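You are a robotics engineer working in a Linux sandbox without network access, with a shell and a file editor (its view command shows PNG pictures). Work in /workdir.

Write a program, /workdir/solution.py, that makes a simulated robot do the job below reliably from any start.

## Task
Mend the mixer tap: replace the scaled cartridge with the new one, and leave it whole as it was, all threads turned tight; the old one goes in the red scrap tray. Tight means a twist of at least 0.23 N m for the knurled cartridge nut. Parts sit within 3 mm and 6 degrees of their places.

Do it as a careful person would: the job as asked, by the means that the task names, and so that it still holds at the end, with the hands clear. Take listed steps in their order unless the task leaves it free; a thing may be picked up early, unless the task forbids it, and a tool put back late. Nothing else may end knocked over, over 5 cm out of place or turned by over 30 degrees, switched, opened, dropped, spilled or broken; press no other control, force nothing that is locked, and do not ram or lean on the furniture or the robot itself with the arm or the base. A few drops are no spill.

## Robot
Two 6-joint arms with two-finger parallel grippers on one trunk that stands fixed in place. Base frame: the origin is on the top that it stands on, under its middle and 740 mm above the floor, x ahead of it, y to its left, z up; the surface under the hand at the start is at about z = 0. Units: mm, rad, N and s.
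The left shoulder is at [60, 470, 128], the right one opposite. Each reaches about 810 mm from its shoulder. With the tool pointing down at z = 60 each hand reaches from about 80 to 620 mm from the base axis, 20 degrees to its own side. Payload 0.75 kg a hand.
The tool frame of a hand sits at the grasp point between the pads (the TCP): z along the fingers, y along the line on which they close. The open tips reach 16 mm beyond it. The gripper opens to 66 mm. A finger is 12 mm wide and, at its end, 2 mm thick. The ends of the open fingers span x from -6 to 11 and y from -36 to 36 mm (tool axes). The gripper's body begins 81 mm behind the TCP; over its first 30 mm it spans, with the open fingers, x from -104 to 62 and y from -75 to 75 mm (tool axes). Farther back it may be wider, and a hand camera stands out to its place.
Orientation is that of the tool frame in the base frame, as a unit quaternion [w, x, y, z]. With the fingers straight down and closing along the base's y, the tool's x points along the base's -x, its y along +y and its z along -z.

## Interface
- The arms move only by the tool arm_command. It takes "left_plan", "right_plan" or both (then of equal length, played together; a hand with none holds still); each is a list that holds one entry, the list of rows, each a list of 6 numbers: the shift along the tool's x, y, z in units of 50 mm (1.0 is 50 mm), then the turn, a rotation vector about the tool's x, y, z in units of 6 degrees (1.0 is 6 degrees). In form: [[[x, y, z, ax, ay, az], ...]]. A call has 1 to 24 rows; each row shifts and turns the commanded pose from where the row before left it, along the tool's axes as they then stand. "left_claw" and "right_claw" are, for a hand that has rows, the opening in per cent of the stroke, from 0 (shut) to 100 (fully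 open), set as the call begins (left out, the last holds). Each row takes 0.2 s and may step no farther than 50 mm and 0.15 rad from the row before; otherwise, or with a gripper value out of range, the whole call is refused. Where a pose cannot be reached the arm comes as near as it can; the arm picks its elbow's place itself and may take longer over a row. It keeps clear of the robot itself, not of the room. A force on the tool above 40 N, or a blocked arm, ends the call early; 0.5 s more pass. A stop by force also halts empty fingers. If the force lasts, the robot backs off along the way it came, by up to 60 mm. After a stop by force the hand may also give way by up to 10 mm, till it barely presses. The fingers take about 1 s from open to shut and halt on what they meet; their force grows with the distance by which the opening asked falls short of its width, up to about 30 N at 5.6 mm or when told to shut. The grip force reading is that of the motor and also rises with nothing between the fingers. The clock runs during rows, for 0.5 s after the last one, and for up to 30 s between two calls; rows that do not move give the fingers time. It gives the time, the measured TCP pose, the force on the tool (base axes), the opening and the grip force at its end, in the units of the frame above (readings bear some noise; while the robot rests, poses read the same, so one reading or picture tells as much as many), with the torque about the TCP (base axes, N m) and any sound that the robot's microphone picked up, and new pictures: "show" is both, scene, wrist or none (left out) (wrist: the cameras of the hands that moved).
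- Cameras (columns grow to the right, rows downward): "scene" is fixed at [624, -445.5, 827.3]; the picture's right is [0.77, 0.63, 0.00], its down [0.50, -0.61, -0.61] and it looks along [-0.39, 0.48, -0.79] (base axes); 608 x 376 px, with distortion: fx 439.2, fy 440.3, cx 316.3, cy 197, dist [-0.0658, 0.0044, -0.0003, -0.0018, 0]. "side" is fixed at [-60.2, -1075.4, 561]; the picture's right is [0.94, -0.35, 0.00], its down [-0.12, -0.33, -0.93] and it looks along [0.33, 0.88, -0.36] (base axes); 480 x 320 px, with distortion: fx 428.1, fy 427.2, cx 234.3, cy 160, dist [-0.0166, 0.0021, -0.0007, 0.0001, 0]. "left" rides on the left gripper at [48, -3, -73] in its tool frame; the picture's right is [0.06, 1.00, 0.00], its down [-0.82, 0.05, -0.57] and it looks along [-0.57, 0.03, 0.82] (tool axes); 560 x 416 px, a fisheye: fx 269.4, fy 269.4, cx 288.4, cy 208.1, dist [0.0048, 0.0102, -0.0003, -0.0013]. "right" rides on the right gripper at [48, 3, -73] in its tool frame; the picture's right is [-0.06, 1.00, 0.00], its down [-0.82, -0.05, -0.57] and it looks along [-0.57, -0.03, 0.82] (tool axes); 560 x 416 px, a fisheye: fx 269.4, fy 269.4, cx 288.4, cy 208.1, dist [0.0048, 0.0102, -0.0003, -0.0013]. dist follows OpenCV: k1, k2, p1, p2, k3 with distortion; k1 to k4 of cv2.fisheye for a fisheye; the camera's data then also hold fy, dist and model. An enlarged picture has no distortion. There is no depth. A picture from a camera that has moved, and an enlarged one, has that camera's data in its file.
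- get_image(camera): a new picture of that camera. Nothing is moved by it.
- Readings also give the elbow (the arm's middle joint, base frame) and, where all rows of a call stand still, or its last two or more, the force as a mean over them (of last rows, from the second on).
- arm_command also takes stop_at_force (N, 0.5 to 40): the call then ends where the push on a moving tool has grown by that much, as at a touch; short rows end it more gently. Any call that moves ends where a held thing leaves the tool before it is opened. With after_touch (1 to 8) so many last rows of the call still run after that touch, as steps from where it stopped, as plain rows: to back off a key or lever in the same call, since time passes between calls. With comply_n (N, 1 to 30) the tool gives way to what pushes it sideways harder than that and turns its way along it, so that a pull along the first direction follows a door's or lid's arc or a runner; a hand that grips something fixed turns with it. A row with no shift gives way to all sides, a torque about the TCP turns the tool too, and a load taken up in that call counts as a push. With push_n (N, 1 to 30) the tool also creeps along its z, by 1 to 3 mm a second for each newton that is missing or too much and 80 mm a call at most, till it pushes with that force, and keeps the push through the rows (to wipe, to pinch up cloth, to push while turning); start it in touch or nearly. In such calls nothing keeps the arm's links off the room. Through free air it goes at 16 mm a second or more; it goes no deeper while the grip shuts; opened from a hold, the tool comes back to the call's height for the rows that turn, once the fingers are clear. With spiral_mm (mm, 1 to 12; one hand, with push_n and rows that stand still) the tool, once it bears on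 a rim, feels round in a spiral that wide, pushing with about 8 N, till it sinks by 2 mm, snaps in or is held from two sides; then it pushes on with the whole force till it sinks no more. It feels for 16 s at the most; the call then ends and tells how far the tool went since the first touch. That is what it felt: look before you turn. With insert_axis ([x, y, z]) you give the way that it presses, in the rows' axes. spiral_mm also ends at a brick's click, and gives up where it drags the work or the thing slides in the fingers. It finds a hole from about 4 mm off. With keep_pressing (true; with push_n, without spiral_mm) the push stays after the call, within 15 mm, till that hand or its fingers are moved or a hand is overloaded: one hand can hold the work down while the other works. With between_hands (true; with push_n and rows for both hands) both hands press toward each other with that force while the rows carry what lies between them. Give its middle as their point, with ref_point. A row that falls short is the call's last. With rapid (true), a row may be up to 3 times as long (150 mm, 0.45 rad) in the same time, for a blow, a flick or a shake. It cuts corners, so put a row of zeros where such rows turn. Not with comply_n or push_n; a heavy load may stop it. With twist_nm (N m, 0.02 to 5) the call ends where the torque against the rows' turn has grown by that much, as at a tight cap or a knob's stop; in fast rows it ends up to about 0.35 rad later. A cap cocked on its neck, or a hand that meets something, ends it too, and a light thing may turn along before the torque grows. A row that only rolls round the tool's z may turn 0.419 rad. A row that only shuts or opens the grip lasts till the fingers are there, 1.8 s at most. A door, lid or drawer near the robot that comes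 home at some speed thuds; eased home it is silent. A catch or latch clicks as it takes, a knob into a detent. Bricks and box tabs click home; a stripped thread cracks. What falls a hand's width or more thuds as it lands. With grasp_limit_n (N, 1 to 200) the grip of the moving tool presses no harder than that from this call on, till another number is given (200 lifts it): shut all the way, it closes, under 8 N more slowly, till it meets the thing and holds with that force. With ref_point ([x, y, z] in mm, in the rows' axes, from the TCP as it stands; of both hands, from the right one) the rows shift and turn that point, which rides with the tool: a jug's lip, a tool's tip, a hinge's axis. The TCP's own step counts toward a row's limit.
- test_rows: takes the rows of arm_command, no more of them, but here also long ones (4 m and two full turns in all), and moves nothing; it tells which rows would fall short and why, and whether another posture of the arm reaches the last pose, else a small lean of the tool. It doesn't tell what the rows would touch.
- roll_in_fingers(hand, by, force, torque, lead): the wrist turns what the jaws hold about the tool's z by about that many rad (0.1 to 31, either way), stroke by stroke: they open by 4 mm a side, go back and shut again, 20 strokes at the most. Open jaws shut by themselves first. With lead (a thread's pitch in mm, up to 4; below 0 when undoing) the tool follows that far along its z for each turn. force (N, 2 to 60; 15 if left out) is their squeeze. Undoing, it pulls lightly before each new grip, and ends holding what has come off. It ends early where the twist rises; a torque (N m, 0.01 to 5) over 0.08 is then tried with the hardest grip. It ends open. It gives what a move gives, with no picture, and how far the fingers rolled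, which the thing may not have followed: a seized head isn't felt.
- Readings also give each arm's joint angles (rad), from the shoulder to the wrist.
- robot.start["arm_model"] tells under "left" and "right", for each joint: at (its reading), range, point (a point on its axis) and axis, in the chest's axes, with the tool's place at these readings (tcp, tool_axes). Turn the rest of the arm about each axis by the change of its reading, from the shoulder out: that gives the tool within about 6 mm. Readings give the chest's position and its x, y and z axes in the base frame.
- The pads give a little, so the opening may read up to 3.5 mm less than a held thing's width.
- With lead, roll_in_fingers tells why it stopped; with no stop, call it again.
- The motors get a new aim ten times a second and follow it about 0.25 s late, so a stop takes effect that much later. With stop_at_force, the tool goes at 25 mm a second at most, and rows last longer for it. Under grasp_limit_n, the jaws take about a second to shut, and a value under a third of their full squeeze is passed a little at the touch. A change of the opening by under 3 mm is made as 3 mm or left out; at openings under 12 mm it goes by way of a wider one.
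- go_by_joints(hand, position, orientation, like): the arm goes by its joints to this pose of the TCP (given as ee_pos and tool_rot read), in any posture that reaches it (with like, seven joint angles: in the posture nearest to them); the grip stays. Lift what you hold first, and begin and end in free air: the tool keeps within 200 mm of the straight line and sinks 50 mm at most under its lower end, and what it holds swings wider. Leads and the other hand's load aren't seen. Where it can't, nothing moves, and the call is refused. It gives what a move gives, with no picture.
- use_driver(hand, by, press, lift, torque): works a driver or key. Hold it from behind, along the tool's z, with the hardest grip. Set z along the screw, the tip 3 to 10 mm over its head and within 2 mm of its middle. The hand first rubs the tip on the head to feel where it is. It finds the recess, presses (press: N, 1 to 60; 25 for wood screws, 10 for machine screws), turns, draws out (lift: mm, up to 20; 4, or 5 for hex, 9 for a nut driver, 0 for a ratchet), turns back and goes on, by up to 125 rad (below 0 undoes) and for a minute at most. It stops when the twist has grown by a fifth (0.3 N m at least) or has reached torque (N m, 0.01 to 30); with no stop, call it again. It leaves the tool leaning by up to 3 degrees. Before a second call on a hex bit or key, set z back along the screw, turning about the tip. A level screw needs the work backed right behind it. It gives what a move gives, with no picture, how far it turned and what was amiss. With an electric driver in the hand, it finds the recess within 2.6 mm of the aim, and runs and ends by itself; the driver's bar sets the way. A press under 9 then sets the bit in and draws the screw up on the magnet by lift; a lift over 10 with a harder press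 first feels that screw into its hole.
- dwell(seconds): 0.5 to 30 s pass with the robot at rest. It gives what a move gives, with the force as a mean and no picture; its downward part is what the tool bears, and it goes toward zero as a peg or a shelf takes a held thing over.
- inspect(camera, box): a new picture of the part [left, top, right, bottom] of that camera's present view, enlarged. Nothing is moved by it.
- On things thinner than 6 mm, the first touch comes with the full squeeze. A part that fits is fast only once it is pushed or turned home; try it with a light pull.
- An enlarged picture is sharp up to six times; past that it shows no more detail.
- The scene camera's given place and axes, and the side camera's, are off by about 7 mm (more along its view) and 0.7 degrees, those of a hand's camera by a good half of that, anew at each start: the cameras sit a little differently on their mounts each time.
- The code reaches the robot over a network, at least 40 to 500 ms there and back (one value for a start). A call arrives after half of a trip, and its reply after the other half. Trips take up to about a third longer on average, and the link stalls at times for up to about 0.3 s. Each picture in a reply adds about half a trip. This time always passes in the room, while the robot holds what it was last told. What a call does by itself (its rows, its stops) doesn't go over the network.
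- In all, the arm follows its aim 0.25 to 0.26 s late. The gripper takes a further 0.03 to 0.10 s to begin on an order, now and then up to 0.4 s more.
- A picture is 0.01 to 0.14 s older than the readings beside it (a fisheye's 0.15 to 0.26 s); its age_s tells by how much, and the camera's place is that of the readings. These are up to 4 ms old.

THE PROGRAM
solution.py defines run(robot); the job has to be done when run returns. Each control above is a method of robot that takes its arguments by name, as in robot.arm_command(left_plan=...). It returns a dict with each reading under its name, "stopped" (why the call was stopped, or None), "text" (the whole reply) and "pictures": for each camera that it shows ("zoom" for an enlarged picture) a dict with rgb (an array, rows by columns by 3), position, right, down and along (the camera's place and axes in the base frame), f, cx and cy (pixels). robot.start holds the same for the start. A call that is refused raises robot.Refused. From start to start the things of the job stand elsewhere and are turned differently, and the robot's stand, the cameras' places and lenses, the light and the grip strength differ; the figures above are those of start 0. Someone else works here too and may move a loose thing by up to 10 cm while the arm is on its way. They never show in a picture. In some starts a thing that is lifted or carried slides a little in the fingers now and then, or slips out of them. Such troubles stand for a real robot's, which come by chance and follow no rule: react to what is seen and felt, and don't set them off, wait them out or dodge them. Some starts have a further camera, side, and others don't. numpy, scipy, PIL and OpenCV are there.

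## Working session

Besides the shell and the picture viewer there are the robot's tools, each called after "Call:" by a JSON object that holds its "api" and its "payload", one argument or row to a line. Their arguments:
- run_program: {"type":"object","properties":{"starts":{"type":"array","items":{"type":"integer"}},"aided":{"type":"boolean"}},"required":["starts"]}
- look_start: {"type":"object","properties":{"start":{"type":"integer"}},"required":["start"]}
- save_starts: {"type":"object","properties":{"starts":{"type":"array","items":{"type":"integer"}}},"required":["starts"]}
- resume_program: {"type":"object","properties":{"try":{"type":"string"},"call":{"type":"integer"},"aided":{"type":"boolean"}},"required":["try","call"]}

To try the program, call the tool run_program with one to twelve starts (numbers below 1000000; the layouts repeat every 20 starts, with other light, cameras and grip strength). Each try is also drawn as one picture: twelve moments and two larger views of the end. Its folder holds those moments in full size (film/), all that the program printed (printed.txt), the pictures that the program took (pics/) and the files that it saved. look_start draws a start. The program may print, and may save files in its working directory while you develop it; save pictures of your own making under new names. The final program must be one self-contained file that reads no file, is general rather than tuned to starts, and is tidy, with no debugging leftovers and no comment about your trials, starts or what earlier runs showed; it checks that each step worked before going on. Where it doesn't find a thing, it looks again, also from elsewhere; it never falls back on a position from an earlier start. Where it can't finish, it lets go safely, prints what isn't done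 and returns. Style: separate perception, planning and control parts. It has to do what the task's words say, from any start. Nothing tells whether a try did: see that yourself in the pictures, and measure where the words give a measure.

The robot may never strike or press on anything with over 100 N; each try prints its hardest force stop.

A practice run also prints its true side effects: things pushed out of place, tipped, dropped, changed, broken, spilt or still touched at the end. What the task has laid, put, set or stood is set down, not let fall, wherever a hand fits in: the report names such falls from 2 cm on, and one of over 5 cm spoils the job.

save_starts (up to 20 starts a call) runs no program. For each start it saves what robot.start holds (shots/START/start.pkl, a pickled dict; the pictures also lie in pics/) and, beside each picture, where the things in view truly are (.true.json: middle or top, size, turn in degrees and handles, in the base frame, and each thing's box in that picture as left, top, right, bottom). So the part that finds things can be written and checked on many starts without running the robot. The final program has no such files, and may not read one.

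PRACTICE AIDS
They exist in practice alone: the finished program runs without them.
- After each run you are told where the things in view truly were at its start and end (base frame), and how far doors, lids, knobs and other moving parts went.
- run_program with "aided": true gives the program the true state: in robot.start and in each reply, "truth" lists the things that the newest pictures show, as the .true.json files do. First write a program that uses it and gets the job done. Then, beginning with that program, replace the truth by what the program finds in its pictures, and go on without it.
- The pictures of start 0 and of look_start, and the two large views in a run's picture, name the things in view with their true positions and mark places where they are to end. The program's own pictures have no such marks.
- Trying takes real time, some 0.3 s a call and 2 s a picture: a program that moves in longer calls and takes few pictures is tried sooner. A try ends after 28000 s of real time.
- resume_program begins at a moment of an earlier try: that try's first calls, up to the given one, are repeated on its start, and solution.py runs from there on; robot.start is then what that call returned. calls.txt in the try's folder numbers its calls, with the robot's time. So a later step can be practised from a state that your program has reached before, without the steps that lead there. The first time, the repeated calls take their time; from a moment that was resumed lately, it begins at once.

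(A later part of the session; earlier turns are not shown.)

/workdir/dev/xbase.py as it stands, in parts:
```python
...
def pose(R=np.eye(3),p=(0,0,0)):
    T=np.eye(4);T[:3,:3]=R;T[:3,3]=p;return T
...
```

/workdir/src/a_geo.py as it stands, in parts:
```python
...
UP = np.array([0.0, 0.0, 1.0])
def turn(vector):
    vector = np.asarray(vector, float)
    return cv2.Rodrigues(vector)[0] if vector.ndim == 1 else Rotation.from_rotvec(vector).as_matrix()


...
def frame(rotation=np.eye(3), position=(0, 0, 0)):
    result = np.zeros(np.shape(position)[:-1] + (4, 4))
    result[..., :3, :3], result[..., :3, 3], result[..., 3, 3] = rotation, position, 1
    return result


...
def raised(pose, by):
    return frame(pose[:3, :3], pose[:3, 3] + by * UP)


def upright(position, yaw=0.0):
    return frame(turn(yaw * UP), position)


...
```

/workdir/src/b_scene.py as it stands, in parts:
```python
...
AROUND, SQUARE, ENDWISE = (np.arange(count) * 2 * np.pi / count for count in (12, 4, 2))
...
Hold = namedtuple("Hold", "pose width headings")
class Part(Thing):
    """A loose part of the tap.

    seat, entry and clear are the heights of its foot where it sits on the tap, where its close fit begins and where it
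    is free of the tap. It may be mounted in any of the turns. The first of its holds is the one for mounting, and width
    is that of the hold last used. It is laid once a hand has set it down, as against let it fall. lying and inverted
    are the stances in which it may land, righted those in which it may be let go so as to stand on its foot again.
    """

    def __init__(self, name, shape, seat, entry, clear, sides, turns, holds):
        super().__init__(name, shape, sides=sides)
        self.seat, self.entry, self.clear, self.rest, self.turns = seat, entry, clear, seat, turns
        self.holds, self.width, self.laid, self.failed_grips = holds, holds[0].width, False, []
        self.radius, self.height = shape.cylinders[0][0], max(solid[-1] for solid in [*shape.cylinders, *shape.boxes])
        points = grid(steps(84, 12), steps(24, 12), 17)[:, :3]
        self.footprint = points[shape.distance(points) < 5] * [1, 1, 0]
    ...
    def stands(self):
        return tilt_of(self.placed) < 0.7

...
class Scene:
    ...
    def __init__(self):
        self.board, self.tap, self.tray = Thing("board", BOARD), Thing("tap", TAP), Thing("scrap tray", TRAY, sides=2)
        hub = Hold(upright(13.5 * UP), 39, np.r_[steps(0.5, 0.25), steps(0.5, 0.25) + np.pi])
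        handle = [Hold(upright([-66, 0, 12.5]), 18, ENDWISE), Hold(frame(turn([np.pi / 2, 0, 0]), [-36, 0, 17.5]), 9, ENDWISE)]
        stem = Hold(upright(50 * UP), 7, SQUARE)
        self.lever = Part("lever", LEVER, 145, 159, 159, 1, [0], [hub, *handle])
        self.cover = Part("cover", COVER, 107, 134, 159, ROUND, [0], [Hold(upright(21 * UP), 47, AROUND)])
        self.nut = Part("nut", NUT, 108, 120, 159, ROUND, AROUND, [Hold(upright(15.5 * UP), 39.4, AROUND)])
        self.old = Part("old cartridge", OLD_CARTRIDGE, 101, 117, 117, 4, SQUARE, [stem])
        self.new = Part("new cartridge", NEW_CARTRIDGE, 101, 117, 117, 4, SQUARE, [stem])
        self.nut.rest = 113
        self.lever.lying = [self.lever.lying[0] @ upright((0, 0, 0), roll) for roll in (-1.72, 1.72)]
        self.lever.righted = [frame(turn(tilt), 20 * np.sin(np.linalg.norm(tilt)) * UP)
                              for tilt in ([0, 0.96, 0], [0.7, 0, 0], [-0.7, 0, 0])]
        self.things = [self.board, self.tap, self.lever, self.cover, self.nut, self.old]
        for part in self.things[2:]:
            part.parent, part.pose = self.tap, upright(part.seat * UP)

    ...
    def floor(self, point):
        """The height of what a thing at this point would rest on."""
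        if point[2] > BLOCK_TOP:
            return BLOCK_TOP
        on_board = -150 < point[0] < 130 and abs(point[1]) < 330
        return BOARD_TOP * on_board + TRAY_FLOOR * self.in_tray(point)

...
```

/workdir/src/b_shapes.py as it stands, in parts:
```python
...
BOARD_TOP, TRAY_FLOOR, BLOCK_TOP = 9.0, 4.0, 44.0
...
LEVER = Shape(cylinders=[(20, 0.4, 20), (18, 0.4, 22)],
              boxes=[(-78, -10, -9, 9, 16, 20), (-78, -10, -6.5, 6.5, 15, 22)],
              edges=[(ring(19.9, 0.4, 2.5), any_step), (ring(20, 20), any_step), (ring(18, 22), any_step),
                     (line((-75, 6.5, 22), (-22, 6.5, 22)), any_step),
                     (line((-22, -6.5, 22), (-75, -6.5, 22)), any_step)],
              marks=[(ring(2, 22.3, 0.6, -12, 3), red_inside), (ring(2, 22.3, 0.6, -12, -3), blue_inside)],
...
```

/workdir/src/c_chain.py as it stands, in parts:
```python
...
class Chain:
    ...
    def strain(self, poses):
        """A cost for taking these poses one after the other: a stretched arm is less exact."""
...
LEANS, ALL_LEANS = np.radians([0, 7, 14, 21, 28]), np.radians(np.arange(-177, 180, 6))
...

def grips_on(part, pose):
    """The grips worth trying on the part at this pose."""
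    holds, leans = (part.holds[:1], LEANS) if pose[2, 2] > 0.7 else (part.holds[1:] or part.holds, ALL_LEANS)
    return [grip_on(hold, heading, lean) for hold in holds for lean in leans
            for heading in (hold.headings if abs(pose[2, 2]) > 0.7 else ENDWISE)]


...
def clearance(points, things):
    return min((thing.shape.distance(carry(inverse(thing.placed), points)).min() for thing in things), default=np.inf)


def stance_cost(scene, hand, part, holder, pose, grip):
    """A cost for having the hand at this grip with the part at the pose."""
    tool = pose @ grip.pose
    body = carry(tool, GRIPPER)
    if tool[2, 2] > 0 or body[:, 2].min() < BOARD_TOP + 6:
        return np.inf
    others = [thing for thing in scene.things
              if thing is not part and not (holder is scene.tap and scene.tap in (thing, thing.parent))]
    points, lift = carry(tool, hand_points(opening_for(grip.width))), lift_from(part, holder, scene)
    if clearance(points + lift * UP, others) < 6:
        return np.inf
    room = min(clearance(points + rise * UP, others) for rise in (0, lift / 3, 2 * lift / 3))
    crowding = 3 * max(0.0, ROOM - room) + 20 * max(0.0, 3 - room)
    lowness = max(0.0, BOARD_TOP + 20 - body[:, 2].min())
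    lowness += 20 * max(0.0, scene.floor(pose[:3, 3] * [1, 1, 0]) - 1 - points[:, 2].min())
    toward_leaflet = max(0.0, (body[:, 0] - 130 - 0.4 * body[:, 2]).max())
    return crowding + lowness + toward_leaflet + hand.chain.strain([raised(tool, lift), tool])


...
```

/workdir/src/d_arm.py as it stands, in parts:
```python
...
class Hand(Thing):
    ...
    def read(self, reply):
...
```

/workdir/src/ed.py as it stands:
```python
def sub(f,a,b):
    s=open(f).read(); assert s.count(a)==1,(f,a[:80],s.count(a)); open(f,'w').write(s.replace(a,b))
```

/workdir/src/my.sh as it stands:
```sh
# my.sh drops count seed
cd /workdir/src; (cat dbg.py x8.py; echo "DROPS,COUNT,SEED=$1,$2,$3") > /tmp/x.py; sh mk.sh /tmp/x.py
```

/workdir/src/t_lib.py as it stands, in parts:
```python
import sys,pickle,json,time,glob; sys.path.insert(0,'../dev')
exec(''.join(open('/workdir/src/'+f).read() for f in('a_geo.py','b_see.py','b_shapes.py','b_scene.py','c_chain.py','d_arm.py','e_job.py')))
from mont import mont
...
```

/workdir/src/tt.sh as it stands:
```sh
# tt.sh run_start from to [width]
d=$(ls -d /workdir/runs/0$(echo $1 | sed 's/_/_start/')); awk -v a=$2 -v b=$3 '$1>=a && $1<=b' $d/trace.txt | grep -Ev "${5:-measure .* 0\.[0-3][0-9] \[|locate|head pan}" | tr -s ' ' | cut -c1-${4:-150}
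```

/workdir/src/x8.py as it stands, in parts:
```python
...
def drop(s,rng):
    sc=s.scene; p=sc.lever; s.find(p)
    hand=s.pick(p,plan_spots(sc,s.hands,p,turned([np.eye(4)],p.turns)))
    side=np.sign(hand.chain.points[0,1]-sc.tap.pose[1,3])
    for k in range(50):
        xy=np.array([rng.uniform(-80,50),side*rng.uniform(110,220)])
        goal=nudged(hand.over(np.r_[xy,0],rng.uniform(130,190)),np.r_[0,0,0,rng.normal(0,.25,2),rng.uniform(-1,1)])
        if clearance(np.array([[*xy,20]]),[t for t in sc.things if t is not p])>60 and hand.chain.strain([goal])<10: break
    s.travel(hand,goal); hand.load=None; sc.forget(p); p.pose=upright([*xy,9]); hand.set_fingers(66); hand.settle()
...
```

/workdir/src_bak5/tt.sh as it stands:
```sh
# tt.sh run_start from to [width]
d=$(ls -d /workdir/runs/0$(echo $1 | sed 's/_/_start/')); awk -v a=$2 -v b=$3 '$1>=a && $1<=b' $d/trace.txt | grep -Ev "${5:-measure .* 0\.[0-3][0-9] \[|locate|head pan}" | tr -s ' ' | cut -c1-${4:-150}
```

Call:
{"api": "run_program", "payload": {
  "starts": [104,105,106,107,108,109],
  "aided": true
}}

```text
start 104: the program ran to its end; ended at 532 s after 294 calls; force stops 0; side effects: mixer lever was dropped, not set down; picture: runs/049_start104/film.png
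truly, at the start (base frame, mm): new cartridge middle [268.0, 127.0, 38.0], turned -179.0 degrees; cartridge cover middle [270.0, -20.0, 124.0], turned -90.0 degrees; mixer lever middle [241.0, -20.0, 156.0], turned -90.0 degrees; mixer scrap top [205.0, -225.0, 13.0], turned -90.0 degrees; basin mixer tap middle [242.0, -20.0, 63.0], turned -90.0 degrees; red scrap tray middle [205.0, -225.0, 20.0], turned -90.0 degrees; tap leaflet middle [515.0, -146.0, 133.0], turned -91.0 degrees; grey work board middle [260.0, -20.0, 11.0], turned -90.0 degrees
truly, at the end (base frame, mm): new cartridge middle [268.0, 127.0, 38.0], turned -179.0 degrees; cartridge cover middle [270.0, -21.0, 124.0], turned -90.0 degrees; knurled cartridge nut middle [270.0, -20.0, 121.0], turned -90.0 degrees; mixer lever middle [241.0, -20.0, 156.0], turned -90.0 degrees; scaled cartridge middle [270.0, -20.0, 130.0], turned -90.0 degrees; mixer scrap top [205.0, -225.0, 13.0], turned -90.0 degrees; tap leaflet middle [515.0, -146.0, 133.0], turned -91.0 degrees; red scrap tray middle [205.0, -225.0, 20.0], turned -90.0 degrees
30 DROP [-81. 235.  20.] tilt 0
34   found [-66.7 206.4   9. ] y-74 t0.0
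38 Trouble: the lever is not where it was
62 DROP [-14. 229.  20.] tilt 0
65   found [ 21.6 224.4   9. ] y-12 t0.0
84 DROP [-126.  113.   20.] tilt 0
88   found [-90.5 111.4   9. ] y-2 t0.0
106 DROP [-121.  189.   20.] tilt 0
110   found [-86.3 194.1   9. ] y10 t0.0
128 DROP [-27. 292.  25.] tilt 90
137   found [  7.8 278.5  29. ] y-41 t90.0
171   STOOD [ 26. 266.  20.] tilt 0
191 DROP [-54. 285.  20.] tilt 0
197   found [-34.6 257.6   9. ] y-65 t0.0
215 DROP [-22. 225.  20.] tilt 0
219   found [-34.9 202.5   9. ] y-129 t0.0
calls 295 pics 75 clock 532.1 real 693 cpu 109

start 105: the program ran to its end; ended at 646 s after 304 calls; force stops 1, the hardest at 48 N; side effects: none; picture: runs/049_start105/film.png
truly, at the start (base frame, mm): new cartridge middle [262.0, 220.0, 38.0], turned -61.0 degrees; cartridge cover middle [320.0, 30.0, 124.0], turned -90.0 degrees; mixer lever middle [291.0, 30.0, 156.0], turned -90.0 degrees; mixer scrap top [255.0, -175.0, 13.0], turned -90.0 degrees; basin mixer tap middle [292.0, 30.0, 63.0], turned -90.0 degrees; red scrap tray middle [255.0, -175.0, 20.0], turned -90.0 degrees; grey work board middle [310.0, 30.0, 11.0], turned -90.0 degrees; tap leaflet middle [574.0, -16.0, 133.0], turned -87.0 degrees
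truly, at the end (base frame, mm): new cartridge middle [262.0, 220.0, 38.0], turned -61.0 degrees; cartridge cover middle [323.0, 30.0, 124.0], turned -91.0 degrees; mixer lever middle [500.0, 384.0, 11.0], turned -14.0 degrees; scaled cartridge middle [322.0, 31.0, 130.0], turned -91.0 degrees; mixer scrap top [255.0, -175.0, 13.0], turned -90.0 degrees; red scrap tray middle [255.0, -175.0, 20.0], turned -90.0 degrees
32 DROP [ 54. 136.  20.] tilt 180
36   found [ 77.2 150.8  31. ] y63 t180.0
80 Trouble: the fingers did not close squarely on the lever
98 Trouble: the fingers were held up on their way round the lever
121 Trouble: the fingers were held up on their way round the lever
194   STOOD [ 62. 323.  20.] tilt 0
214 DROP [182. 355.  11.] tilt 180
301 FATAL the lever is nowhere to be seen [182. 355.  11.] tilt 180
calls 305 pics 101 clock 646.2 real 876 cpu 275

start 106: the program ran to its end; ended at 388 s after 230 calls; force stops 0; side effects: none; picture: runs/049_start106/film.png
truly, at the start (base frame, mm): new cartridge middle [312.0, 222.0, 38.0], turned 139.0 degrees; cartridge cover middle [320.0, 30.0, 124.0], turned -90.0 degrees; mixer lever middle [291.0, 30.0, 156.0], turned -90.0 degrees; mixer scrap top [255.0, -175.0, 13.0], turned -90.0 degrees; basin mixer tap middle [292.0, 30.0, 63.0], turned -90.0 degrees; red scrap tray middle [255.0, -175.0, 20.0], turned -90.0 degrees; grey work board middle [310.0, 30.0, 11.0], turned -90.0 degrees; tap leaflet middle [587.0, -52.0, 133.0], turned -87.0 degrees
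truly, at the end (base frame, mm): new cartridge middle [374.0, 236.0, 22.0], turned 112.0 degrees; cartridge cover middle [320.0, 30.0, 124.0], turned -90.0 degrees; mixer lever middle [291.0, 30.0, 156.0], turned -90.0 degrees; mixer scrap top [255.0, -175.0, 13.0], turned -90.0 degrees; red scrap tray middle [255.0, -175.0, 20.0], turned -90.0 degrees
31 DROP [-24. 218.  25.] tilt 90
35   found [-38.9 192.3  29. ] y-106 t90.0
72   STOOD [ 98. 277.  20.] tilt 0
92 DROP [ 16. 135.  20.] tilt 180
96   found [ 13.  106.5  31. ] y0 t180.0
96 Trouble: the left hand has no free way to its goal
165   STOOD [ 60. 318.  20.] tilt 0
calls 231 pics 51 clock 388.0 real 519 cpu 85

start 107: the program ran to its end; ended at 442 s after 255 calls; force stops 1, the hardest at 40 N; side effects: none; picture: runs/049_start107/film.png
truly, at the start (base frame, mm): new cartridge middle [414.0, 66.0, 38.0], turned -7.0 degrees; cartridge cover middle [320.0, 30.0, 124.0], turned -90.0 degrees; mixer lever middle [291.0, 30.0, 156.0], turned -90.0 degrees; mixer scrap top [255.0, -175.0, 13.0], turned -90.0 degrees; basin mixer tap middle [292.0, 30.0, 63.0], turned -90.0 degrees; red scrap tray middle [255.0, -175.0, 20.0], turned -90.0 degrees; grey work board middle [310.0, 30.0, 11.0], turned -90.0 degrees; tap leaflet middle [574.0, 52.0, 133.0], turned -93.0 degrees
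truly, at the end (base frame, mm): new cartridge middle [414.0, 66.0, 38.0], turned -7.0 degrees; cartridge cover middle [321.0, 29.0, 124.0], turned -91.0 degrees; mixer lever middle [292.0, 30.0, 156.0], turned -91.0 degrees; mixer scrap top [255.0, -175.0, 13.0], turned -90.0 degrees; red scrap tray middle [255.0, -175.0, 20.0], turned -90.0 degrees
31 DROP [-28. 219.  20.] tilt 180
36   found [  7.7 219.2  31. ] y0 t180.0
55 Trouble: the lever slipped out of the fingers
98   STOOD [-27. 232.  20.] tilt 0
117 DROP [-121.  200.   20.] tilt 0
120   found [-90.8 215.4   9. ] y38 t0.0
140 DROP [-38. 206.  20.] tilt 180
146   found [-32.9 174.9  31. ] y-90 t180.0
184   STOOD [-19. 256.  20.] tilt 0
calls 256 pics 58 clock 441.8 real 545 cpu 79

start 108: the program ran to its end; ended at 632 s after 241 calls; force stops 0; side effects: none; picture: runs/049_start108/film.png
truly, at the start (base frame, mm): new cartridge middle [403.0, 228.0, 38.0], turned 4.0 degrees; cartridge cover middle [370.0, 30.0, 124.0], turned -90.0 degrees; mixer lever middle [341.0, 30.0, 156.0], turned -90.0 degrees; mixer scrap top [305.0, -175.0, 13.0], turned -90.0 degrees; basin mixer tap middle [342.0, 30.0, 63.0], turned -90.0 degrees; red scrap tray middle [305.0, -175.0, 20.0], turned -90.0 degrees; grey work board middle [360.0, 30.0, 11.0], turned -90.0 degrees; tap leaflet middle [646.0, 16.0, 133.0], turned -89.0 degrees
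truly, at the end (base frame, mm): new cartridge middle [403.0, 228.0, 38.0], turned 4.0 degrees; cartridge cover middle [370.0, 30.0, 124.0], turned -90.0 degrees; mixer lever middle [389.0, 105.0, 43.0], turned -63.0 degrees; scaled cartridge middle [370.0, 30.0, 130.0], turned -90.0 degrees; mixer scrap top [305.0, -175.0, 13.0], turned -90.0 degrees; red scrap tray middle [305.0, -175.0, 20.0], turned -90.0 degrees; basin mixer tap middle [342.0, 30.0, 63.0], turned -90.0 degrees
30 DROP [-114.  210.   20.] tilt 180
33   found [-101.9  182.5   31. ] y-90 t180.0
102   STOOD [-20. 318.  20.] tilt 0
121 DROP [-57. 215.  20.] tilt 0
125   found [-52.1 185.1   9. ] y-78 t0.0
143 DROP [24. 79. 43.] tilt 90
147   found [-0.8 91.8 29. ] y125 t90.0
154 Trouble: the fingers were held up on their way round the lever
170 Trouble: the fingers were held up on their way round the lever
184 Trouble: the fingers were held up on their way round the lever
198 Trouble: the fingers were held up on their way round the lever
214 Trouble: the fingers were held up on their way round the lever
230 Trouble: the lever is not where it was
231 FATAL too many tries [24. 79. 43.] tilt 90
calls 242 pics 50 clock 631.9 real 892 cpu 292

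start 109: the program ran to its end; ended at 483 s after 237 calls; force stops 1, the hardest at 40 N; side effects: none; picture: runs/049_start109/film.png
truly, at the start (base frame, mm): new cartridge middle [350.0, 163.0, 38.0], turned -45.0 degrees; cartridge cover middle [370.0, 30.0, 124.0], turned -90.0 degrees; mixer lever middle [341.0, 30.0, 156.0], turned -90.0 degrees; mixer scrap top [305.0, -175.0, 13.0], turned -90.0 degrees; basin mixer tap middle [342.0, 30.0, 63.0], turned -90.0 degrees; red scrap tray middle [305.0, -175.0, 20.0], turned -90.0 degrees; grey work board middle [360.0, 30.0, 11.0], turned -90.0 degrees; tap leaflet middle [626.0, 43.0, 133.0], turned -94.0 degrees
truly, at the end (base frame, mm): new cartridge middle [378.0, 131.0, 22.0], turned 52.0 degrees; cartridge cover middle [372.0, 29.0, 124.0], turned -91.0 degrees; mixer lever middle [343.0, 30.0, 156.0], turned -92.0 degrees; mixer scrap top [305.0, -175.0, 13.0], turned -90.0 degrees; red scrap tray middle [305.0, -175.0, 20.0], turned -90.0 degrees; basin mixer tap middle [343.0, 30.0, 63.0], turned -91.0 degrees
32 DROP [-204.  159.   11.] tilt 0
36   found [-185.1  177.3    0. ] y37 t0.0
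55 DROP [-34. 116.  25.] tilt 173
59   found [-23.7 140.6  31. ] y90 t180.0
63 Trouble: the lever is not where it was
74   STOOD [-34. 116.  25.] tilt 173
94 DROP [-15. 213.  20.] tilt 180
99   found [  5.4 196.9  31. ] y0 t180.0
167   STOOD [-60. 260.  20.] tilt 0
calls 238 pics 55 clock 482.5 real 601 cpu 94
```

```bash
cd /workdir/src; sh tt.sh 49_104 196 295 190 | grep -v "measure lever 0.[45]"; cat ../runs/049_start104/printed.txt | tail -3
```

```text
196 recognise(camera,lever) [-45. 72. 25.] False
197 measure lever 0.88 [-34.6 257.6 9. ] y-65 t0.0 d[-0.7 -0.6 0. 0. 0. -1.5]
197 measure lever 0.88 [-34.6 257.6 9. ] y-65 t0.0 d[-0.1 0.6 0. 0. 0. 4.2]
197 measure lever 0.88 [-34.6 257.6 9. ] y-65 t0.0 d[ 0.6 -0.5 0. 0. 0. 9.9]
197 recognise(camera,lever) [-39. 246. 25.] True
197 PRINT found [-34.6 257.6 9. ] y-65 t0.0
197 pick(lever)
197 approach(left hand,lever,w39 z[ 0.1 0. -1. ])
198 travel(left hand,[-33.8 255.9 86.8],64) miss [-0.3 -0.2 -1.1 0.5 0.1 -0.6] q [ 0.91 -0.14 2.23 -0.04 0.97 -0.28]
201 measure lever 0.77 [-34.1 258.2 9. ] y-65 t0.0 d[ 0.5 0.6 0. 0. 0. -0.4]
203 creep [-33.3 256.5 49.8] True: 0.5/37/1.1 1.4/17/0.6 0.5/-0/0.6
205 measure lever 0.86 [-33.7 258.8 9. ] y-65 t0.0 d[0.4 0.6 0. 0. 0. 0. ]
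208 creep [-32.9 257.1 31.8] True: 1.3/17/0.6 1.4/12/0.3 0.1/6/0.2 0.4/0/0.5
209 set_fingers(0) -> 39.1 at [-32.9 258. 30.8]
211 creep [-33.7 258.8 64. ] True: 0.3/-55/0.0 4.2/-27/0.3[F-10] 1.6/1/0.5
212 travel(left hand,[-63.9 188.7 163.9]) miss [-2.3 -1.1 1.8 -0.6 -0.1 -0.4] q [ 1.3 -0. 1.84 -0.39 1.42 -0.77]
213 !! heard: thud
213 set_fingers(66) -> 66.0 at [-61.1 189.5 162.8]
215 PRINT DROP [-22. 225. 20.] tilt 0
216 travel(left hand,[-63.9 188.7 200. ],66) miss [ 1.8 0.1 -1.6 0.2 -0.2 0.3] q [ 1.13 -0.05 1.72 -0.08 1.52 -0.02]
216 seek(left hand,lever)
219 measure lever 0.80 [-34.9 202.5 9. ] y-129 t0.0 d[0.4 0.1 0. 0. 0. 3.1]
219 measure lever 0.80 [-34.9 202.5 9. ] y-129 t0.0 d[-1.8 -0.1 0. 0. 0. -2.6]
219 measure lever 0.80 [-34.9 202.5 9. ] y-129 t0.0 d[0.5 0.1 0. 0. 0. 8.8]
219 measure lever 0.61 [-32.5 202.4 31. ] y0 t180.0 d[ 0.8 -0. 0. 0. 0. 0.3]
219 recognise(camera,lever) [-30. 228. 25.] True
219 PRINT found [-34.9 202.5 9. ] y-129 t0.0
219 stand_up(lever)
219 move(lever)
219 pick(lever)
219 approach(left hand,lever,w39 z[ 0.5 0.1 -0.9])
221 travel(left hand,[-34.3 203.9 86.9],64) miss [ 1.1 1. 0.2 0.1 -0.2 0.3] q [ 0.77 -0.01 2.18 0.53 0.96 -1.65]
224 measure lever 0.70 [-35.4 202.9 9. ] y-131 t0.0 d[-0.5 0.4 0. 0. 0. -2.1]
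226 creep [-34.7 204.3 49.9] True: 2.9/34/1.6 0.7/16/0.2 0.7/1/0.2
228 measure lever 0.86 [-35.2 203.7 9. ] y-131 t0.0 d[0.2 0.8 0. 0. 0. 0.1]
231 creep [-34.5 205.1 31.9] True: 0.8/19/0.2 1.3/12/0.1 0.6/6/0.3 0.3/1/0.4
232 set_fingers(0) -> 38.0 at [-35.6 204.4 32.4]
235 creep [-35.2 203.7 64. ] True: 0.7/-55/0.0 2.6/-26/1.9 5.0/-2/0.7 1.5/2/0.6
239 travel(left hand,[ -0.4 -0.8 208.4]) miss [ 0.1 0.4 -0.6 -0.1 0.2 -0.2] q [ 1.35 0.75 0.57 -0.59 1.85 1.43]
242 follow_tap(camera)
242 = [-0.1 0.7 0. ] y1 t0.0
242 measure lever 0.70 [ 0. -0.2 186.1] y0 t0.8 d[-0.3 0.3 0.2 0. -0.2 0.2] inhand [4.1 0.2 9. ]
242 insert(left hand,[ 0. 0. 145.])
245 creep [ -0.1 0.7 169. ] True: 0.9/17/1.0 1.1/12/1.1 0.4/3/2.0 1.1/-2/2.7
247 measure lever 0.65 [ -1.3 1.2 166.5] y2 t2.4 d[ 0.6 -0. -0.8 0.1 0.4 0.1] inhand [4.5 0.2 8.3]
250 creep [ -0.1 0.7 162. ] True: 1.3/4/2.5 0.5/5/2.3 1.2/1/2.4 0.5/-2/1.2
258 creep [ -0.1 0.7 145.5] False: 0.5/14/1.2 1.0/12/0.6 0.7/12/0.9 0.6/12/0.9 0.6/12/1.3[F10] 0.3/12/1.4 0.4/12/1.6[F11] 0.3/12/1.9[F14]
259 !! the left tool went since the first touch: [-1.5, 3.0, -12.4] | stopped in row 8 (left hand): it sank and bears again, or is held from two sides; the commanded pose is now the measured
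259 press(6) {'spiral_mm': 3} [ -0.5 1.8 146.2] y0 t2.5
260 set_fingers(64) -> 64.0 at [ -1.1 2.5 169.1]
263 creep [ -1.1 2.5 187.1] True: 0.0/-18/0.0 1.3/-12/0.2 0.7/-5/0.1 0.5/1/0.4
264 creep [ -0.6 2.3 209.6] True: 0.0/-22/0.0 0.3/0/0.6
266 measure lever 0.84 [ 0.6 1.8 145.7] y-0 t1.0 d[ 1.1 0. -0.5 1.7 0. -0.3]
266 press_home()
271 travel(right hand,[ 1.6 4.3 208.5],66) miss [ 3. -1.5 2.4 0.7 0.1 -0.4] q [ 1.16 0.6 0.77 -0.08 1.81 0.02]
274 measure lever 0.85 [ -0.1 0.5 145.1] y0 t0.8 d[ 0.3 -0.3 0.1 -0.2 -0.8 -0.1]
275 set_fingers(14) -> 14.2 at [ -1.1 7.7 206.1]
278 creep [ 1.3 4.4 186.5] True: 4.1/20/1.0[F-9] 2.1/12/1.0 0.7/6/1.8 0.2/-1/2.1
279 bear(-6) [ 1.2 3.5 183.4] F10
280 bear(-8) [ 1.2 3.3 183.3] F18
281 bear(-10) [ 1.1 3.1 183.4] F12
282 bear(-12) [ 1. 2.9 183.2] F13
283 bear(-14) [ 1. 2.9 183.1] F24
284 bear(-16) [ 1. 2.8 183.2] F20
285 !! heard: snap
285 bear(-18) [ 1.2 3.2 182.5] F31
286 bear(0) [ 0.8 1.7 183.1] F-7
288 creep [ 1.3 4.4 208.5] True: 2.8/-25/2.4 0.5/-12/0.5 1.3/0/0.8
289 set_fingers(66) -> 66.0 at [ 0.6 4.4 209.7]
291 measure lever 0.92 [ -0. 0.5 144.8] y1 t0.3 d[ 0.1 -0. -0.3 0. 0.5 0.1]
291 recover()
292 set_fingers(66) -> 66.0 at [ 1.2 4.2 210.9]
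215 DROP [-22. 225.  20.] tilt 0
219   found [-34.9 202.5   9. ] y-129 t0.0
calls 295 pics 75 clock 532.1 real 693 cpu 109
```

```bash
cd /workdir/src; sh tt.sh 49_105 36 194 190 | grep -v "measure lever 0.[34]" | grep -v recognise
```

```text
36 measure lever 0.75 [ 77.2 150.8 31. ] y63 t180.0 d[ 0.3 0.4 0. -0. -0. 2.3]
36 measure lever 0.72 [ 76.8 151.3 31. ] y-90 t180.0 d[ 1.6 -1.4 0. 0. 0. -3.4]
36 measure lever 0.73 [ 76.8 151.3 31. ] y0 t180.0 d[-0.9 -0. 0. 0. 0. 13.7]
36 PRINT found [ 77.2 150.8 31. ] y63 t180.0
36 stand_up(lever)
36 move(lever)
36 pick(lever)
36 approach(left hand,lever,w18 z[-0.2 0. 1. ])
37 travel(left hand,[ 27.8 114. 81.9],43) miss [-2. 0.5 -0.8 -0.3 0.4 0.3] q [0.77 0.37 1.58 0.18 1.24 1.35]
40 measure lever 0.78 [ 75.7 150.7 31. ] y34 t180.0 d[-1.5 -0. 0. -0. -0. -0.9]
42 creep [ 25.8 114.7 44.9] True: 4.3/37/0.6 0.6/19/0.2 0.7/-0/0.3
44 measure lever 0.64 [ 75.4 151. 31. ] y34 t180.0 d[-0.4 0.3 0. 0. 0. -0.4]
47 creep [ 25.2 115.3 26.9] True: 0.8/18/0.4 0.7/11/0.4 0.6/6/0.4 0.8/-0/0.5
48 set_fingers(0) -> 17.0 at [ 25.4 114.8 26.9]
50 creep [ 75.4 151. 86. ] True: 0.5/-55/0.0 3.9/-28/0.9 2.2/-1/0.5
52 travel(left hand,[ 29.1 333.4 81.9]) miss [-1.5 0.8 -0.9 0.2 0.4 0.4] q [ 0.4 0.04 2.04 -0.08 1.18 -0.6 ]
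55 measure lever 0.62 [ 62.1 277.4 85.5] y86 t179.8 d[-2.1 0.4 0.4 0.1 0.5 0.1] inhand [-64.4 0.8 0.6]
58 creep [ 60. 280. 45.] True: 3.3/40/0.5 1.6/14/0.3 0.3/2/0.2 0.4/-1/0.3
61 creep [ 60. 280. 30.5] True: 0.4/14/0.3 0.3/8/0.4 0.4/3/0.3 0.3/-0/0.5
62 set_fingers(43) -> 43.0 at [ 28.5 334.9 25.9]
64 creep [ 28.5 334.9 43.9] True: 0.0/-18/0.0 1.4/-9/1.0 2.1/-1/0.3
65 creep [ 26.4 335. 79.5] True: 0.0/-37/0.0 2.0/1/0.4
67 measure lever 0.83 [ 58.9 280.1 30.1] y121 t179.6 d[-1.3 0.3 0. -0. -0. -0.2]
67 move(lever)
67 pick(lever)
67 approach(left hand,lever,w18 z[0.6 0. 0.8])
69 travel(left hand,[ 21.9 344.1 77.1],43) miss [ 0. 0.4 -0.5 0.2 -0. -0.2] q [-0.08 -0.2 2.51 1.01 0.76 1.3 ]
72 measure lever 0.68 [ 58.6 280.1 30.1] y121 t179.6 d[-0.2 0. 0. 0. 0. 0.1]
74 creep [ 21.6 344.1 40.1] True: 0.9/37/0.4 1.9/16/0.8 1.0/-0/0.8
76 measure lever 0.72 [ 58.5 279.9 30.1] y121 t179.6 d[-0.1 -0.2 0. -0. -0. -0.1]
79 creep [ 21.5 344. 22.1] True: 1.0/17/0.8 0.6/11/0.2 0.5/6/0.3 0.3/1/0.3[F13]
80 !! stopped in row 1 (left hand): the force on the tool passed its limit at 48 N (the readings are from after the stop); the commanded pose is now the measured one
80 set_fingers(0) -> 20.8 at [ 13.7 338.2 23.9]
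80 PRINT Trouble: the fingers did not close squarely on the lever
80 recover()
81 set_fingers(45.8) -> 45.8 at [ 13.4 338. 23.6]
86 creep [ 13.4 338. 80. ] True: 0.0/-56/0.0 1.1/-44/0.8 3.4/-35/0.5 0.9/-23/0.2 0.7/-12/0.7 0.5/-1/0.5
86 stand_up(lever)
86 move(lever)
86 pick(lever)
86 approach(left hand,lever,w18 z[0.6 0. 0.8])
87 travel(left hand,[ 21.5 344. 77.1],43) miss [ 0.4 0.3 1.8 -0.1 -0.5 0.2] q [-0.08 -0.19 2.5 1.01 0.78 1.3 ]
90 measure lever 0.65 [ 50.1 271.3 30.1] y121 t179.6 d[-8.4 -8.7 0. -0. -0. -0.2]
92 creep [ 13.4 335.4 40.1] True: 11.9/36/0.4 2.0/17/0.6 1.0/1/0.6
94 measure lever 0.69 [ 50. 271.2 30.1] y119 t179.6 d[-0.1 -0.1 0. -0. -0. -1.8]
98 creep [ 15.3 336.5 22.1] False: 3.1/18/2.0 0.6/12/1.1 1.3/6/0.9 1.5/2/0.5[F14]
98 PRINT Trouble: the fingers were held up on their way round the lever
98 recover()
99 set_fingers(66) -> 65.9 at [ 14.5 337.9 23.9]
105 creep [ 14.5 337.9 80. ] True: 0.0/-56/0.0 2.3/-48/0.5 0.9/-36/1.1 0.6/-24/0.9 0.7/-13/0.2 0.7/-2/0.3 0.3/0/0.5
105 stand_up(lever)
105 move(lever)
105 pick(lever)
105 approach(left hand,lever,w18 z[0.6 0. 0.8])
106 travel(left hand,[ 15.3 336.5 77.1],43) miss [-0.3 0.4 1.6 0. -0.3 -0. ] q [-0.06 -0.19 2.51 1.01 0.78 1.29]
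109 measure lever 0.70 [ 50. 271.8 30.1] y120 t179.6 d[-0. 0.6 0. 0. 0. 0.2]
111 creep [ 15.1 337. 40.1] True: 0.1/35/0.4 0.9/17/0.2 1.4/-1/0.5
113 measure lever 0.70 [ 49.8 271.1 30.1] y119 t179.6 d[-0.2 -0.7 0. -0. -0. -0.1]
121 creep [ 15.1 336.4 22.1] False: 1.5/17/0.7 1.6/10/0.7 0.6/6/0.9 2.5/2/0.4[F12] 2.4/2/1.1[F12] 2.1/2/1.3 2.1/2/1.0[F13] 2.1/2/0.5[F15]
121 PRINT Trouble: the fingers were held up on their way round the lever
121 recover()
122 set_fingers(66) -> 65.7 at [ 14.6 337.1 24.7]
128 creep [ 14.6 337.1 80. ] True: 0.0/-55/0.0 6.9/-46/1.7 3.8/-36/0.4 0.7/-24/0.5 1.2/-13/0.5 0.9/-2/0.5 1.1/1/0.1
128 stand_up(lever)
128 move(lever)
128 pick(lever)
128 approach(left hand,lever,w18 z[ 0.2 -0. 1. ])
130 travel(left hand,[ 19.6 328. 81.5],43) miss [-0.4 -0.8 -0. -0.3 0. 0.1] q [ 0.29 -0.12 2.23 0.17 0.93 -0.87]
133 measure lever 0.69 [ 50.3 270.7 30.1] y119 t179.6 d[ 0.5 -0.3 0. -0. -0. -0.2]
135 creep [ 20.3 327.7 44.5] True: 1.1/37/0.2 2.2/21/0.5 2.8/0/0.4
137 measure lever 0.76 [ 49.8 270.6 30.1] y119 t179.6 d[-0.5 -0.2 0. 0. 0. 0.2]
140 creep [ 19.6 327.5 26.5] True: 3.5/17/0.2 1.7/12/0.3 0.9/6/0.5 0.4/1/0.4[F9]
141 set_fingers(0) -> 17.2 at [ 13.1 322.8 26.8]
143 creep [ 49.8 270.6 85.1] True: 8.1/-55/0.0[F16] 7.1/-27/0.8 0.4/-0/0.2[F-9]
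144 travel(left hand,[ 60.2 343.3 83. ]) miss [ 0.5 -0.1 0.3 0.4 -0.3 -0.2] q [ 0.18 0.04 2.04 0.22 1.07 -1.48]
147 measure lever 0.73 [ 58.9 278.1 87.5] y3 t178.8 d[-3.1 -1.6 -0.1 0.7 -0.5 1.1] inhand [-64. -1.3 20.4]
149 creep [ 60. 280. 45.] True: 2.2/42/1.6 2.1/20/0.7 0.2/0/0.1
152 creep [ 60. 280. 30.5] True: 0.2/15/0.1 1.5/9/0.2 0.2/2/0.2 0.4/1/0.2
153 set_fingers(43) -> 43.3 at [ 59.9 346.4 28. ]
155 creep [ 59.9 346.4 46. ] True: 0.0/-18/0.0 0.4/-9/0.7 0.2/-1/1.6
156 creep [ 59.6 346.4 82.4] True: 0.0/-37/0.0 3.9/-1/0.2
158 measure lever 0.85 [ 59.7 280.5 31.2] y-86 t179.8 d[-0.6 0.3 0. 0. -0. -0. ]
158 move(lever)
158 pick(lever)
158 approach(left hand,lever,w18 z[0.6 0. 0.8])
160 travel(left hand,[ 59.8 354.5 78.8],43) miss [ 0.3 1.3 -0.2 0.2 -0.3 0.2] q [-0.14 0.11 2.14 0.79 1.15 1.01]
163 measure lever 0.67 [ 59.3 280.3 31.2] y-87 t179.8 d[-0.3 -0.2 0. 0. -0. -0.2]
165 creep [ 59.7 354.3 41.8] True: 0.3/37/0.4 1.6/17/0.5 1.1/0/0.4
167 measure lever 0.66 [ 59.3 280.2 31.2] y-86 t179.8 d[-0.1 -0.1 0. -0. -0. 0.4]
170 creep [ 59.1 354.2 23.8] True: 0.8/19/0.6 0.1/13/0.6 1.0/6/0.7 0.6/-0/0.2
171 set_fingers(0) -> 17.2 at [ 58.2 354. 23.4]
173 creep [ 59.3 280.2 86.2] True: 0.9/-55/0.0 3.9/-26/0.8 1.8/-0/0.3
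175 travel(left hand,[ 60. 315.9 145.3]) miss [ 0.3 -0.2 0.2 0. -0.1 -0.1] q [-0.24 0.32 2.17 1.37 1.67 -2.5 ]
178 follow_tap(camera)
178 measure tap 0.52 [-60.1 -53. 0. ] y30 t0.0 d[-0.4 -1.4 0. 0. 0. 1.8]
178 = [1.5 0.4 0. ] y-0 t0.0
178 measure lever 0.52 [ 58. 280.8 76.6] y-91 t52.6 d[ 1.1 -0.3 0.9 0.2 -1.9 -0.4] inhand [54.7 -0.1 51.2]
180 creep [ 60. 280. 39.4] True: 2.1/37/2.6 2.7/14/0.2 2.7/-1/0.7
183 creep [ 60. 280. 24.9] True: 2.7/14/0.7 1.3/8/0.4 0.6/3/0.6 0.7/-0/0.7
184 set_fingers(43) -> 43.3 at [ 59.8 314.3 92.3]
186 creep [ 59.8 314.3 110.3] True: 0.0/-18/0.0 0.4/-9/0.4 0.6/-1/0.3
187 creep [ 59.2 314. 146.6] True: 0.0/-37/0.0 2.5/-0/0.4
190 travel(left hand,[ 60.6 280.3 200. ],66) miss [-0. 0.1 0.5 -0.1 -0. -0.3] q [ 0.46 0.01 1.65 0.02 1.49 -0. ]
190 seek(left hand,lever)
193 measure lever 0.86 [ 61. 292.9 9. ] y-89 t0.0 d[-1. -0.2 0. 0. 0. -2.6]
193 measure lever 0.86 [ 61. 292.9 9. ] y-89 t0.0 d[-0.2 -0.1 0. 0. 0. 3.1]
193 measure lever 0.86 [ 61. 292.9 9. ] y-89 t0.0 d[-1.9 -0.5 0. 0. 0. -8.3]
194 PRINT STOOD [ 62. 323. 20.] tilt 0
194 pick(lever)
194 approach(left hand,lever,w39 z[ 0. 0. -1.])
```

```bash
cd /workdir/src; sh tt.sh 49_106 96 165 170 | grep -v "measure lever 0.[34]" | grep -v recognise | head -40;  sh tt.sh 49_107 36 60 170 | grep -v "measure lever 0.[34]" | grep -v recognise
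```

```text
96 measure lever 0.68 [ 13. 106.5 31. ] y0 t180.0 d[-0.3 -0.8 0. 0. 0. -1.5]
96 measure lever 0.67 [ 12.5 106.7 31. ] y90 t180.0 d[ -0.3 0.6 0. 0. 0. -24.3]
96 PRINT found [ 13. 106.5 31. ] y0 t180.0
96 stand_up(lever)
96 move(lever)
96 pick(lever)
96 approach(left hand,lever,w18 z[-0.1 0. 1. ])
96 PRINT Trouble: the left hand has no free way to its goal
96 recover()
97 set_fingers(66) -> 66.0 at [-60. 133.3 205. ]
97 stand_up(lever)
97 move(lever)
97 pick(lever)
97 approach(left hand,lever,w18 z[-0.1 0. 1. ])
99 travel(left hand,[ 23.6 174.2 82.6],43) miss [ 0.1 0.1 -1.6 0.1 0.1 0.1] q [0.73 0.22 1.77 0.03 1.23 2.16]
102 measure lever 0.79 [ 12.1 106. 31. ] y0 t180.0 d[-0.9 -0.5 0. 0. 0. 1.3]
104 creep [ 21.2 173.9 45.6] True: 1.8/37/1.7 0.6/17/0.4 0.6/0/0.3
106 measure lever 0.69 [ 12.4 107.1 31. ] y0 t180.0 d[ 0.3 1. 0. -0. 0. 0.1]
109 creep [ 21.3 175. 27.6] True: 0.5/18/0.3 0.5/12/0.1 0.8/6/0.3 0.4/0/0.3
110 set_fingers(0) -> 17.2 at [ 22.1 175.4 27.3]
113 creep [ 12.4 107.1 86. ] True: 0.8/-55/0.0 2.2/-27/1.5 3.6/-3/0.3 1.9/-0/0.4
114 travel(left hand,[ 60. 349. 82.3]) miss [-3.4 3.7 -3.4 1. 0.6 0. ] q [0.25 0.06 1.98 0.05 1.15 1.85]
117 measure lever 0.64 [ 62.5 276.2 90.6] y111 t178.3 d[ 0.6 0.4 0.3 -0.1 0.8 -0.1] inhand [70.2 0.8 7. ]
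119 creep [ 60. 280. 45.] True: 4.6/46/1.7 0.9/19/0.9 0.9/1/0.3
122 creep [ 60. 280. 30.5] True: 0.9/16/0.3 0.5/9/0.2 0.2/4/0.3 0.2/0/0.4
123 set_fingers(43) -> 43.2 at [ 60.4 349.9 28.1]
125 creep [ 60.4 349.9 46.1] True: 0.0/-18/0.0 1.5/-10/0.5 0.1/-1/1.7
126 creep [ 60.3 349.9 82.1] True: 0.0/-37/0.0 4.6/-1/0.4
128 measure lever 0.85 [ 60.7 280.3 30.8] y-68 t179.6 d[ 0.5 0.3 0. 0. -0. 0.8]
128 move(lever)
128 pick(lever)
128 approach(left hand,lever,w18 z[0.6 0. 0.8])
129 travel(left hand,[ 59.5 354.3 78.5],43) miss [-2.9 1.3 -0.9 -0.1 0.1 0.4] q [-0.15 0.12 2.11 0.84 1.19 1.02]
132 measure lever 0.62 [ 60. 280.1 30.8] y-68 t179.6 d[-0.7 -0.1 0. -0. 0. -0.7]
134 creep [ 59.7 354.1 41.5] True: 2.2/38/0.7 0.9/19/0.1 0.4/0/0.3
136 measure lever 0.63 [ 59.7 279.6 30.8] y-68 t179.6 d[-0.3 -0.5 0. 0. -0. 0.2]
139 creep [ 59.1 353.6 23.5] True: 0.1/19/0.5 0.3/14/0.3 0.5/6/0.4 0.3/1/0.6
140 set_fingers(0) -> 17.2 at [ 58.8 353.6 23.5]
143 creep [ 59.7 279.6 85.8] True: 0.3/-55/0.0 1.4/-25/1.2 3.9/-3/0.6 0.5/1/0.4
145 travel(left hand,[ 60. 316.5 145.2]) miss [-0.9 0. -0.4 0.2 0.3 -0.2] q [-0.26 0.33 2.13 1.43 1.72 -2.5 ]
36 measure lever 0.63 [ 8.2 218.9 9. ] y7 t0.0 d[1.3 1. 0. 0. 0. 1.6]
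36 measure lever 0.56 [ 6.9 220. 9. ] y8 t0.0 d[-1.5 -0.8 0. 0. 0. -3.3]
36 measure lever 0.91 [ 7.7 219.1 31. ] y90 t180.0 d[-1.1 -0.8 0. 0. -0. 0.7]
36 measure lever 0.92 [ 7.7 219.2 31. ] y0 t180.0 d[0.7 0.2 0. 0. 0. 6.4]
36 measure lever 0.92 [ 7.7 219.2 31. ] y4 t180.0 d[-0.7 -1.6 0. -0. -0. -5. ]
36 PRINT found [ 7.7 219.2 31. ] y0 t180.0
36 stand_up(lever)
36 move(lever)
36 pick(lever)
36 approach(left hand,lever,w18 z[0.6 0. 0.8])
38 travel(left hand,[-65.8 210.9 78.6],43) miss [-0.6 0.2 -2.4 0.2 0.2 -0. ] q [ 1.26 -0.09 2.38 -0.92 0.97 -1.12]
41 measure lever 0.75 [ 6.9 219.2 31. ] y-173 t180.0 d[-0.9 -0. 0. 0. 0. 0.2]
43 creep [-66.6 210.6 41.6] True: 5.0/37/0.9 1.6/14/0.9 0.9/1/0.8
45 measure lever 0.69 [ 6.7 219.1 31. ] y180 t180.0 d[-0.2 -0.1 0. 0. 0. 0. ]
49 creep [-66.8 210.4 23.6] True: 0.8/20/0.8 0.1/14/0.4 0.9/8/0.2 0.2/2/0.4 0.2/1/0.3[F10]
50 set_fingers(0) -> 17.2 at [-67.2 208.7 24.2]
53 creep [ 6.7 219.1 86. ] True: 1.7/-55/0.0 4.4/-27/0.5 4.0/-3/0.6[F-10] 0.6/-0/0.6
55 !! stopped in row 7 (left hand): the held thing left the tool; the commanded pose is now the measured one
55 PRINT Trouble: the lever slipped out of the fingers
55 recover()
56 set_fingers(25) -> 25.0 at [-97.1 263. 134.3]
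56 stand_up(lever)
58 travel(left hand,[ 10.7 265.4 200. ],66) miss [ 0. -0.6 -0.4 0.2 -0.3 -0.1] q [ 0.57 0.13 1.54 -0.03 1.85 0.06]
58 seek(left hand,lever)
```

```bash
cd /workdir/src; python3 - <<'EOF'
from ed import sub
sub('c_chain.py','''    lowness = max(0.0, BOARD_TOP + 20 - body[:, 2].min())
    lowness += 20 * max(0.0, scene.floor(pose[:3, 3] * [1, 1, 0]) - 1 - points[:, 2].min())
    toward_leaflet = max(0.0, (body[:, 0] - 130 - 0.4 * body[:, 2]).max())
    return crowding + lowness + toward_leaflet + hand.chain.strain([raised(tool, lift), tool])
''','''    floor = scene.floor(pose[:3, 3] * [1, 1, 0])
    lowness = max(0.0, BOARD_TOP + 20 - body[:, 2].min()) + 20 * max(0.0, floor - 1 - points[:, 2].min())
    astride_edge = 50 * (len({scene.floor(tip) for tip in points[points[:, 2] < BOARD_TOP + 4]}) > 1)
    toward_leaflet = max(0.0, (body[:, 0] - 130 - 0.4 * body[:, 2]).max())
    return crowding + lowness + astride_edge + toward_leaflet + hand.chain.strain([raised(tool, lift), tool])
''')
sub('c_chain.py','''def grips_on(part, pose):
    """The grips worth trying on the part at this pose."""
    holds, leans = (part.holds[:1], LEANS) if pose[2, 2] > 0.7 else (part.holds[1:] or part.holds, ALL_LEANS)
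''','''def grips_on(part, pose):
    """The grips worth trying on the part at this pose."""
    holds, leans = (part.holds[:1], LEANS) if pose[2, 2] > 0.7 else (part.holds[1:] or part.holds, ALL_LEANS)
''')
sub('b_scene.py','''        handle = [Hold(upright([-66, 0, 12.5]), 18, ENDWISE), Hold(frame(turn([np.pi / 2, 0, 0]), [-36, 0, 17.5]), 9, ENDWISE)]
        stem = Hold(upright(50 * UP), 7, SQUARE)
        self.lever = Part("lever", LEVER, 145, 159, 159, 1, [0], [hub, *handle])
''','''        handle_edges = Hold(upright([-66, 0, 12.5]), 17.5, ENDWISE)
        handle_faces = Hold(frame(turn([np.pi / 2, 0, 0]), [-36, 0, 18.5]), 7.5, ENDWISE)
        stem = Hold(upright(50 * UP), 7, SQUARE)
        self.lever = Part("lever", LEVER, 145, 159, 159, 1, [0], [hub, handle_edges, handle_faces])
''')
sub('b_scene.py','''    is free of the tap. It may be mounted in any of the turns. The first of its holds is the one for mounting, and width
    is that of the hold last used. It is laid once a hand has set it down, as against let it fall. lying and inverted
    are the stances in which it may land, righted those in which it may be let go so as to stand on its foot again.
''','''    is free of the tap. It may be mounted in any of the turns. It is laid once a hand has set it down, as against let it
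    fall. Its first hold serves while it stands, any others once it has fallen over; width is that of the last one used.
    lying and inverted are the stances in which it may land, righted those in which to let it go so that it stands.
''')
s=open('x8.py').read()
s=s.replace("for k in range(50):","for k in range(500):").replace("clearance(np.array([[*xy,20]]),[t for t in sc.things if t is not p])>60","clearance(np.array([[*xy,20]]),[t for t in sc.things if t is not p])>75-k/20").replace("side*rng.uniform(110,220)","side*rng.uniform(110,250)")
open('x8.py','w').write(s)
EOF
grep -h "set_fingers(0) -> [5-9]\." ../runs/04[89]*/trace.txt | head; python3 t23.py 0 12; sh my.sh 8 2 3
```

```text
48       set_fingers(0) -> 7.1 at [-60.8 139.1  33.2]
98       set_fingers(0) -> 7.4 at [-133.5  221.2   31.2]
149       set_fingers(0) -> 7.2 at [-28.4 293.6  32.4]
48       set_fingers(0) -> 7.2 at [-17.3 230.7  32. ]
0 t180 [-126.  222.] | l w17.5 9>9deg c0+1 -> t180 [-40. 200.]| l w17.5 39>86deg c8+9 -> t55 [-40. 200.] cpu 11
1 t180 [ -2. 265.] | l w17.5 39>86deg c9+8 -> t55 [-40. 200.] cpu 1
2 t90 [-107.  156.] | l w7.5 0>50deg c1+1 -> t40 [-40. 220.] cpu 1
3 t90 [-109.   43.] | l w7.5 30>53deg c8+11 -> t40 [-40. 220.] cpu 2
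4 t180 [106. 129.] | l w17.5 39>86deg c9+10 -> t55 [-40. 200.] cpu 1
5 t180 [ 71. 220.] | l w17.5 27>27deg c1+1 -> t180 [-40. 200.]| l w17.5 39>86deg c8+8 -> t55 [-40. 200.] cpu 11
6 t90 [-36. 276.] | l w7.5 0>50deg c0+0 -> t40 [-40. 200.] cpu 1
7 t90 [ 26. 248.] | l w7.5 0>50deg c2+0 -> t40 [-40. 220.] cpu 1
8 t180 [-48. 276.] | l w17.5 3>3deg c2+1 -> t180 [-40. 220.]| l w17.5 39>86deg c9+8 -> t55 [-40. 220.] cpu 11
9 t180 [88. 59.] | l w17.5 15>15deg c93+1 -> t180 [-40. 200.]| l w17.5 39>86deg c9+8 -> t55 [-40. 200.] cpu 11
10 t90 [109.  34.] | l w7.5 0>50deg c58+5 -> t40 [-40. 200.] cpu 1
11 t90 [-98. 125.] | l w7.5 6>50deg c1+0 -> t40 [-40. 200.] cpu 1
```

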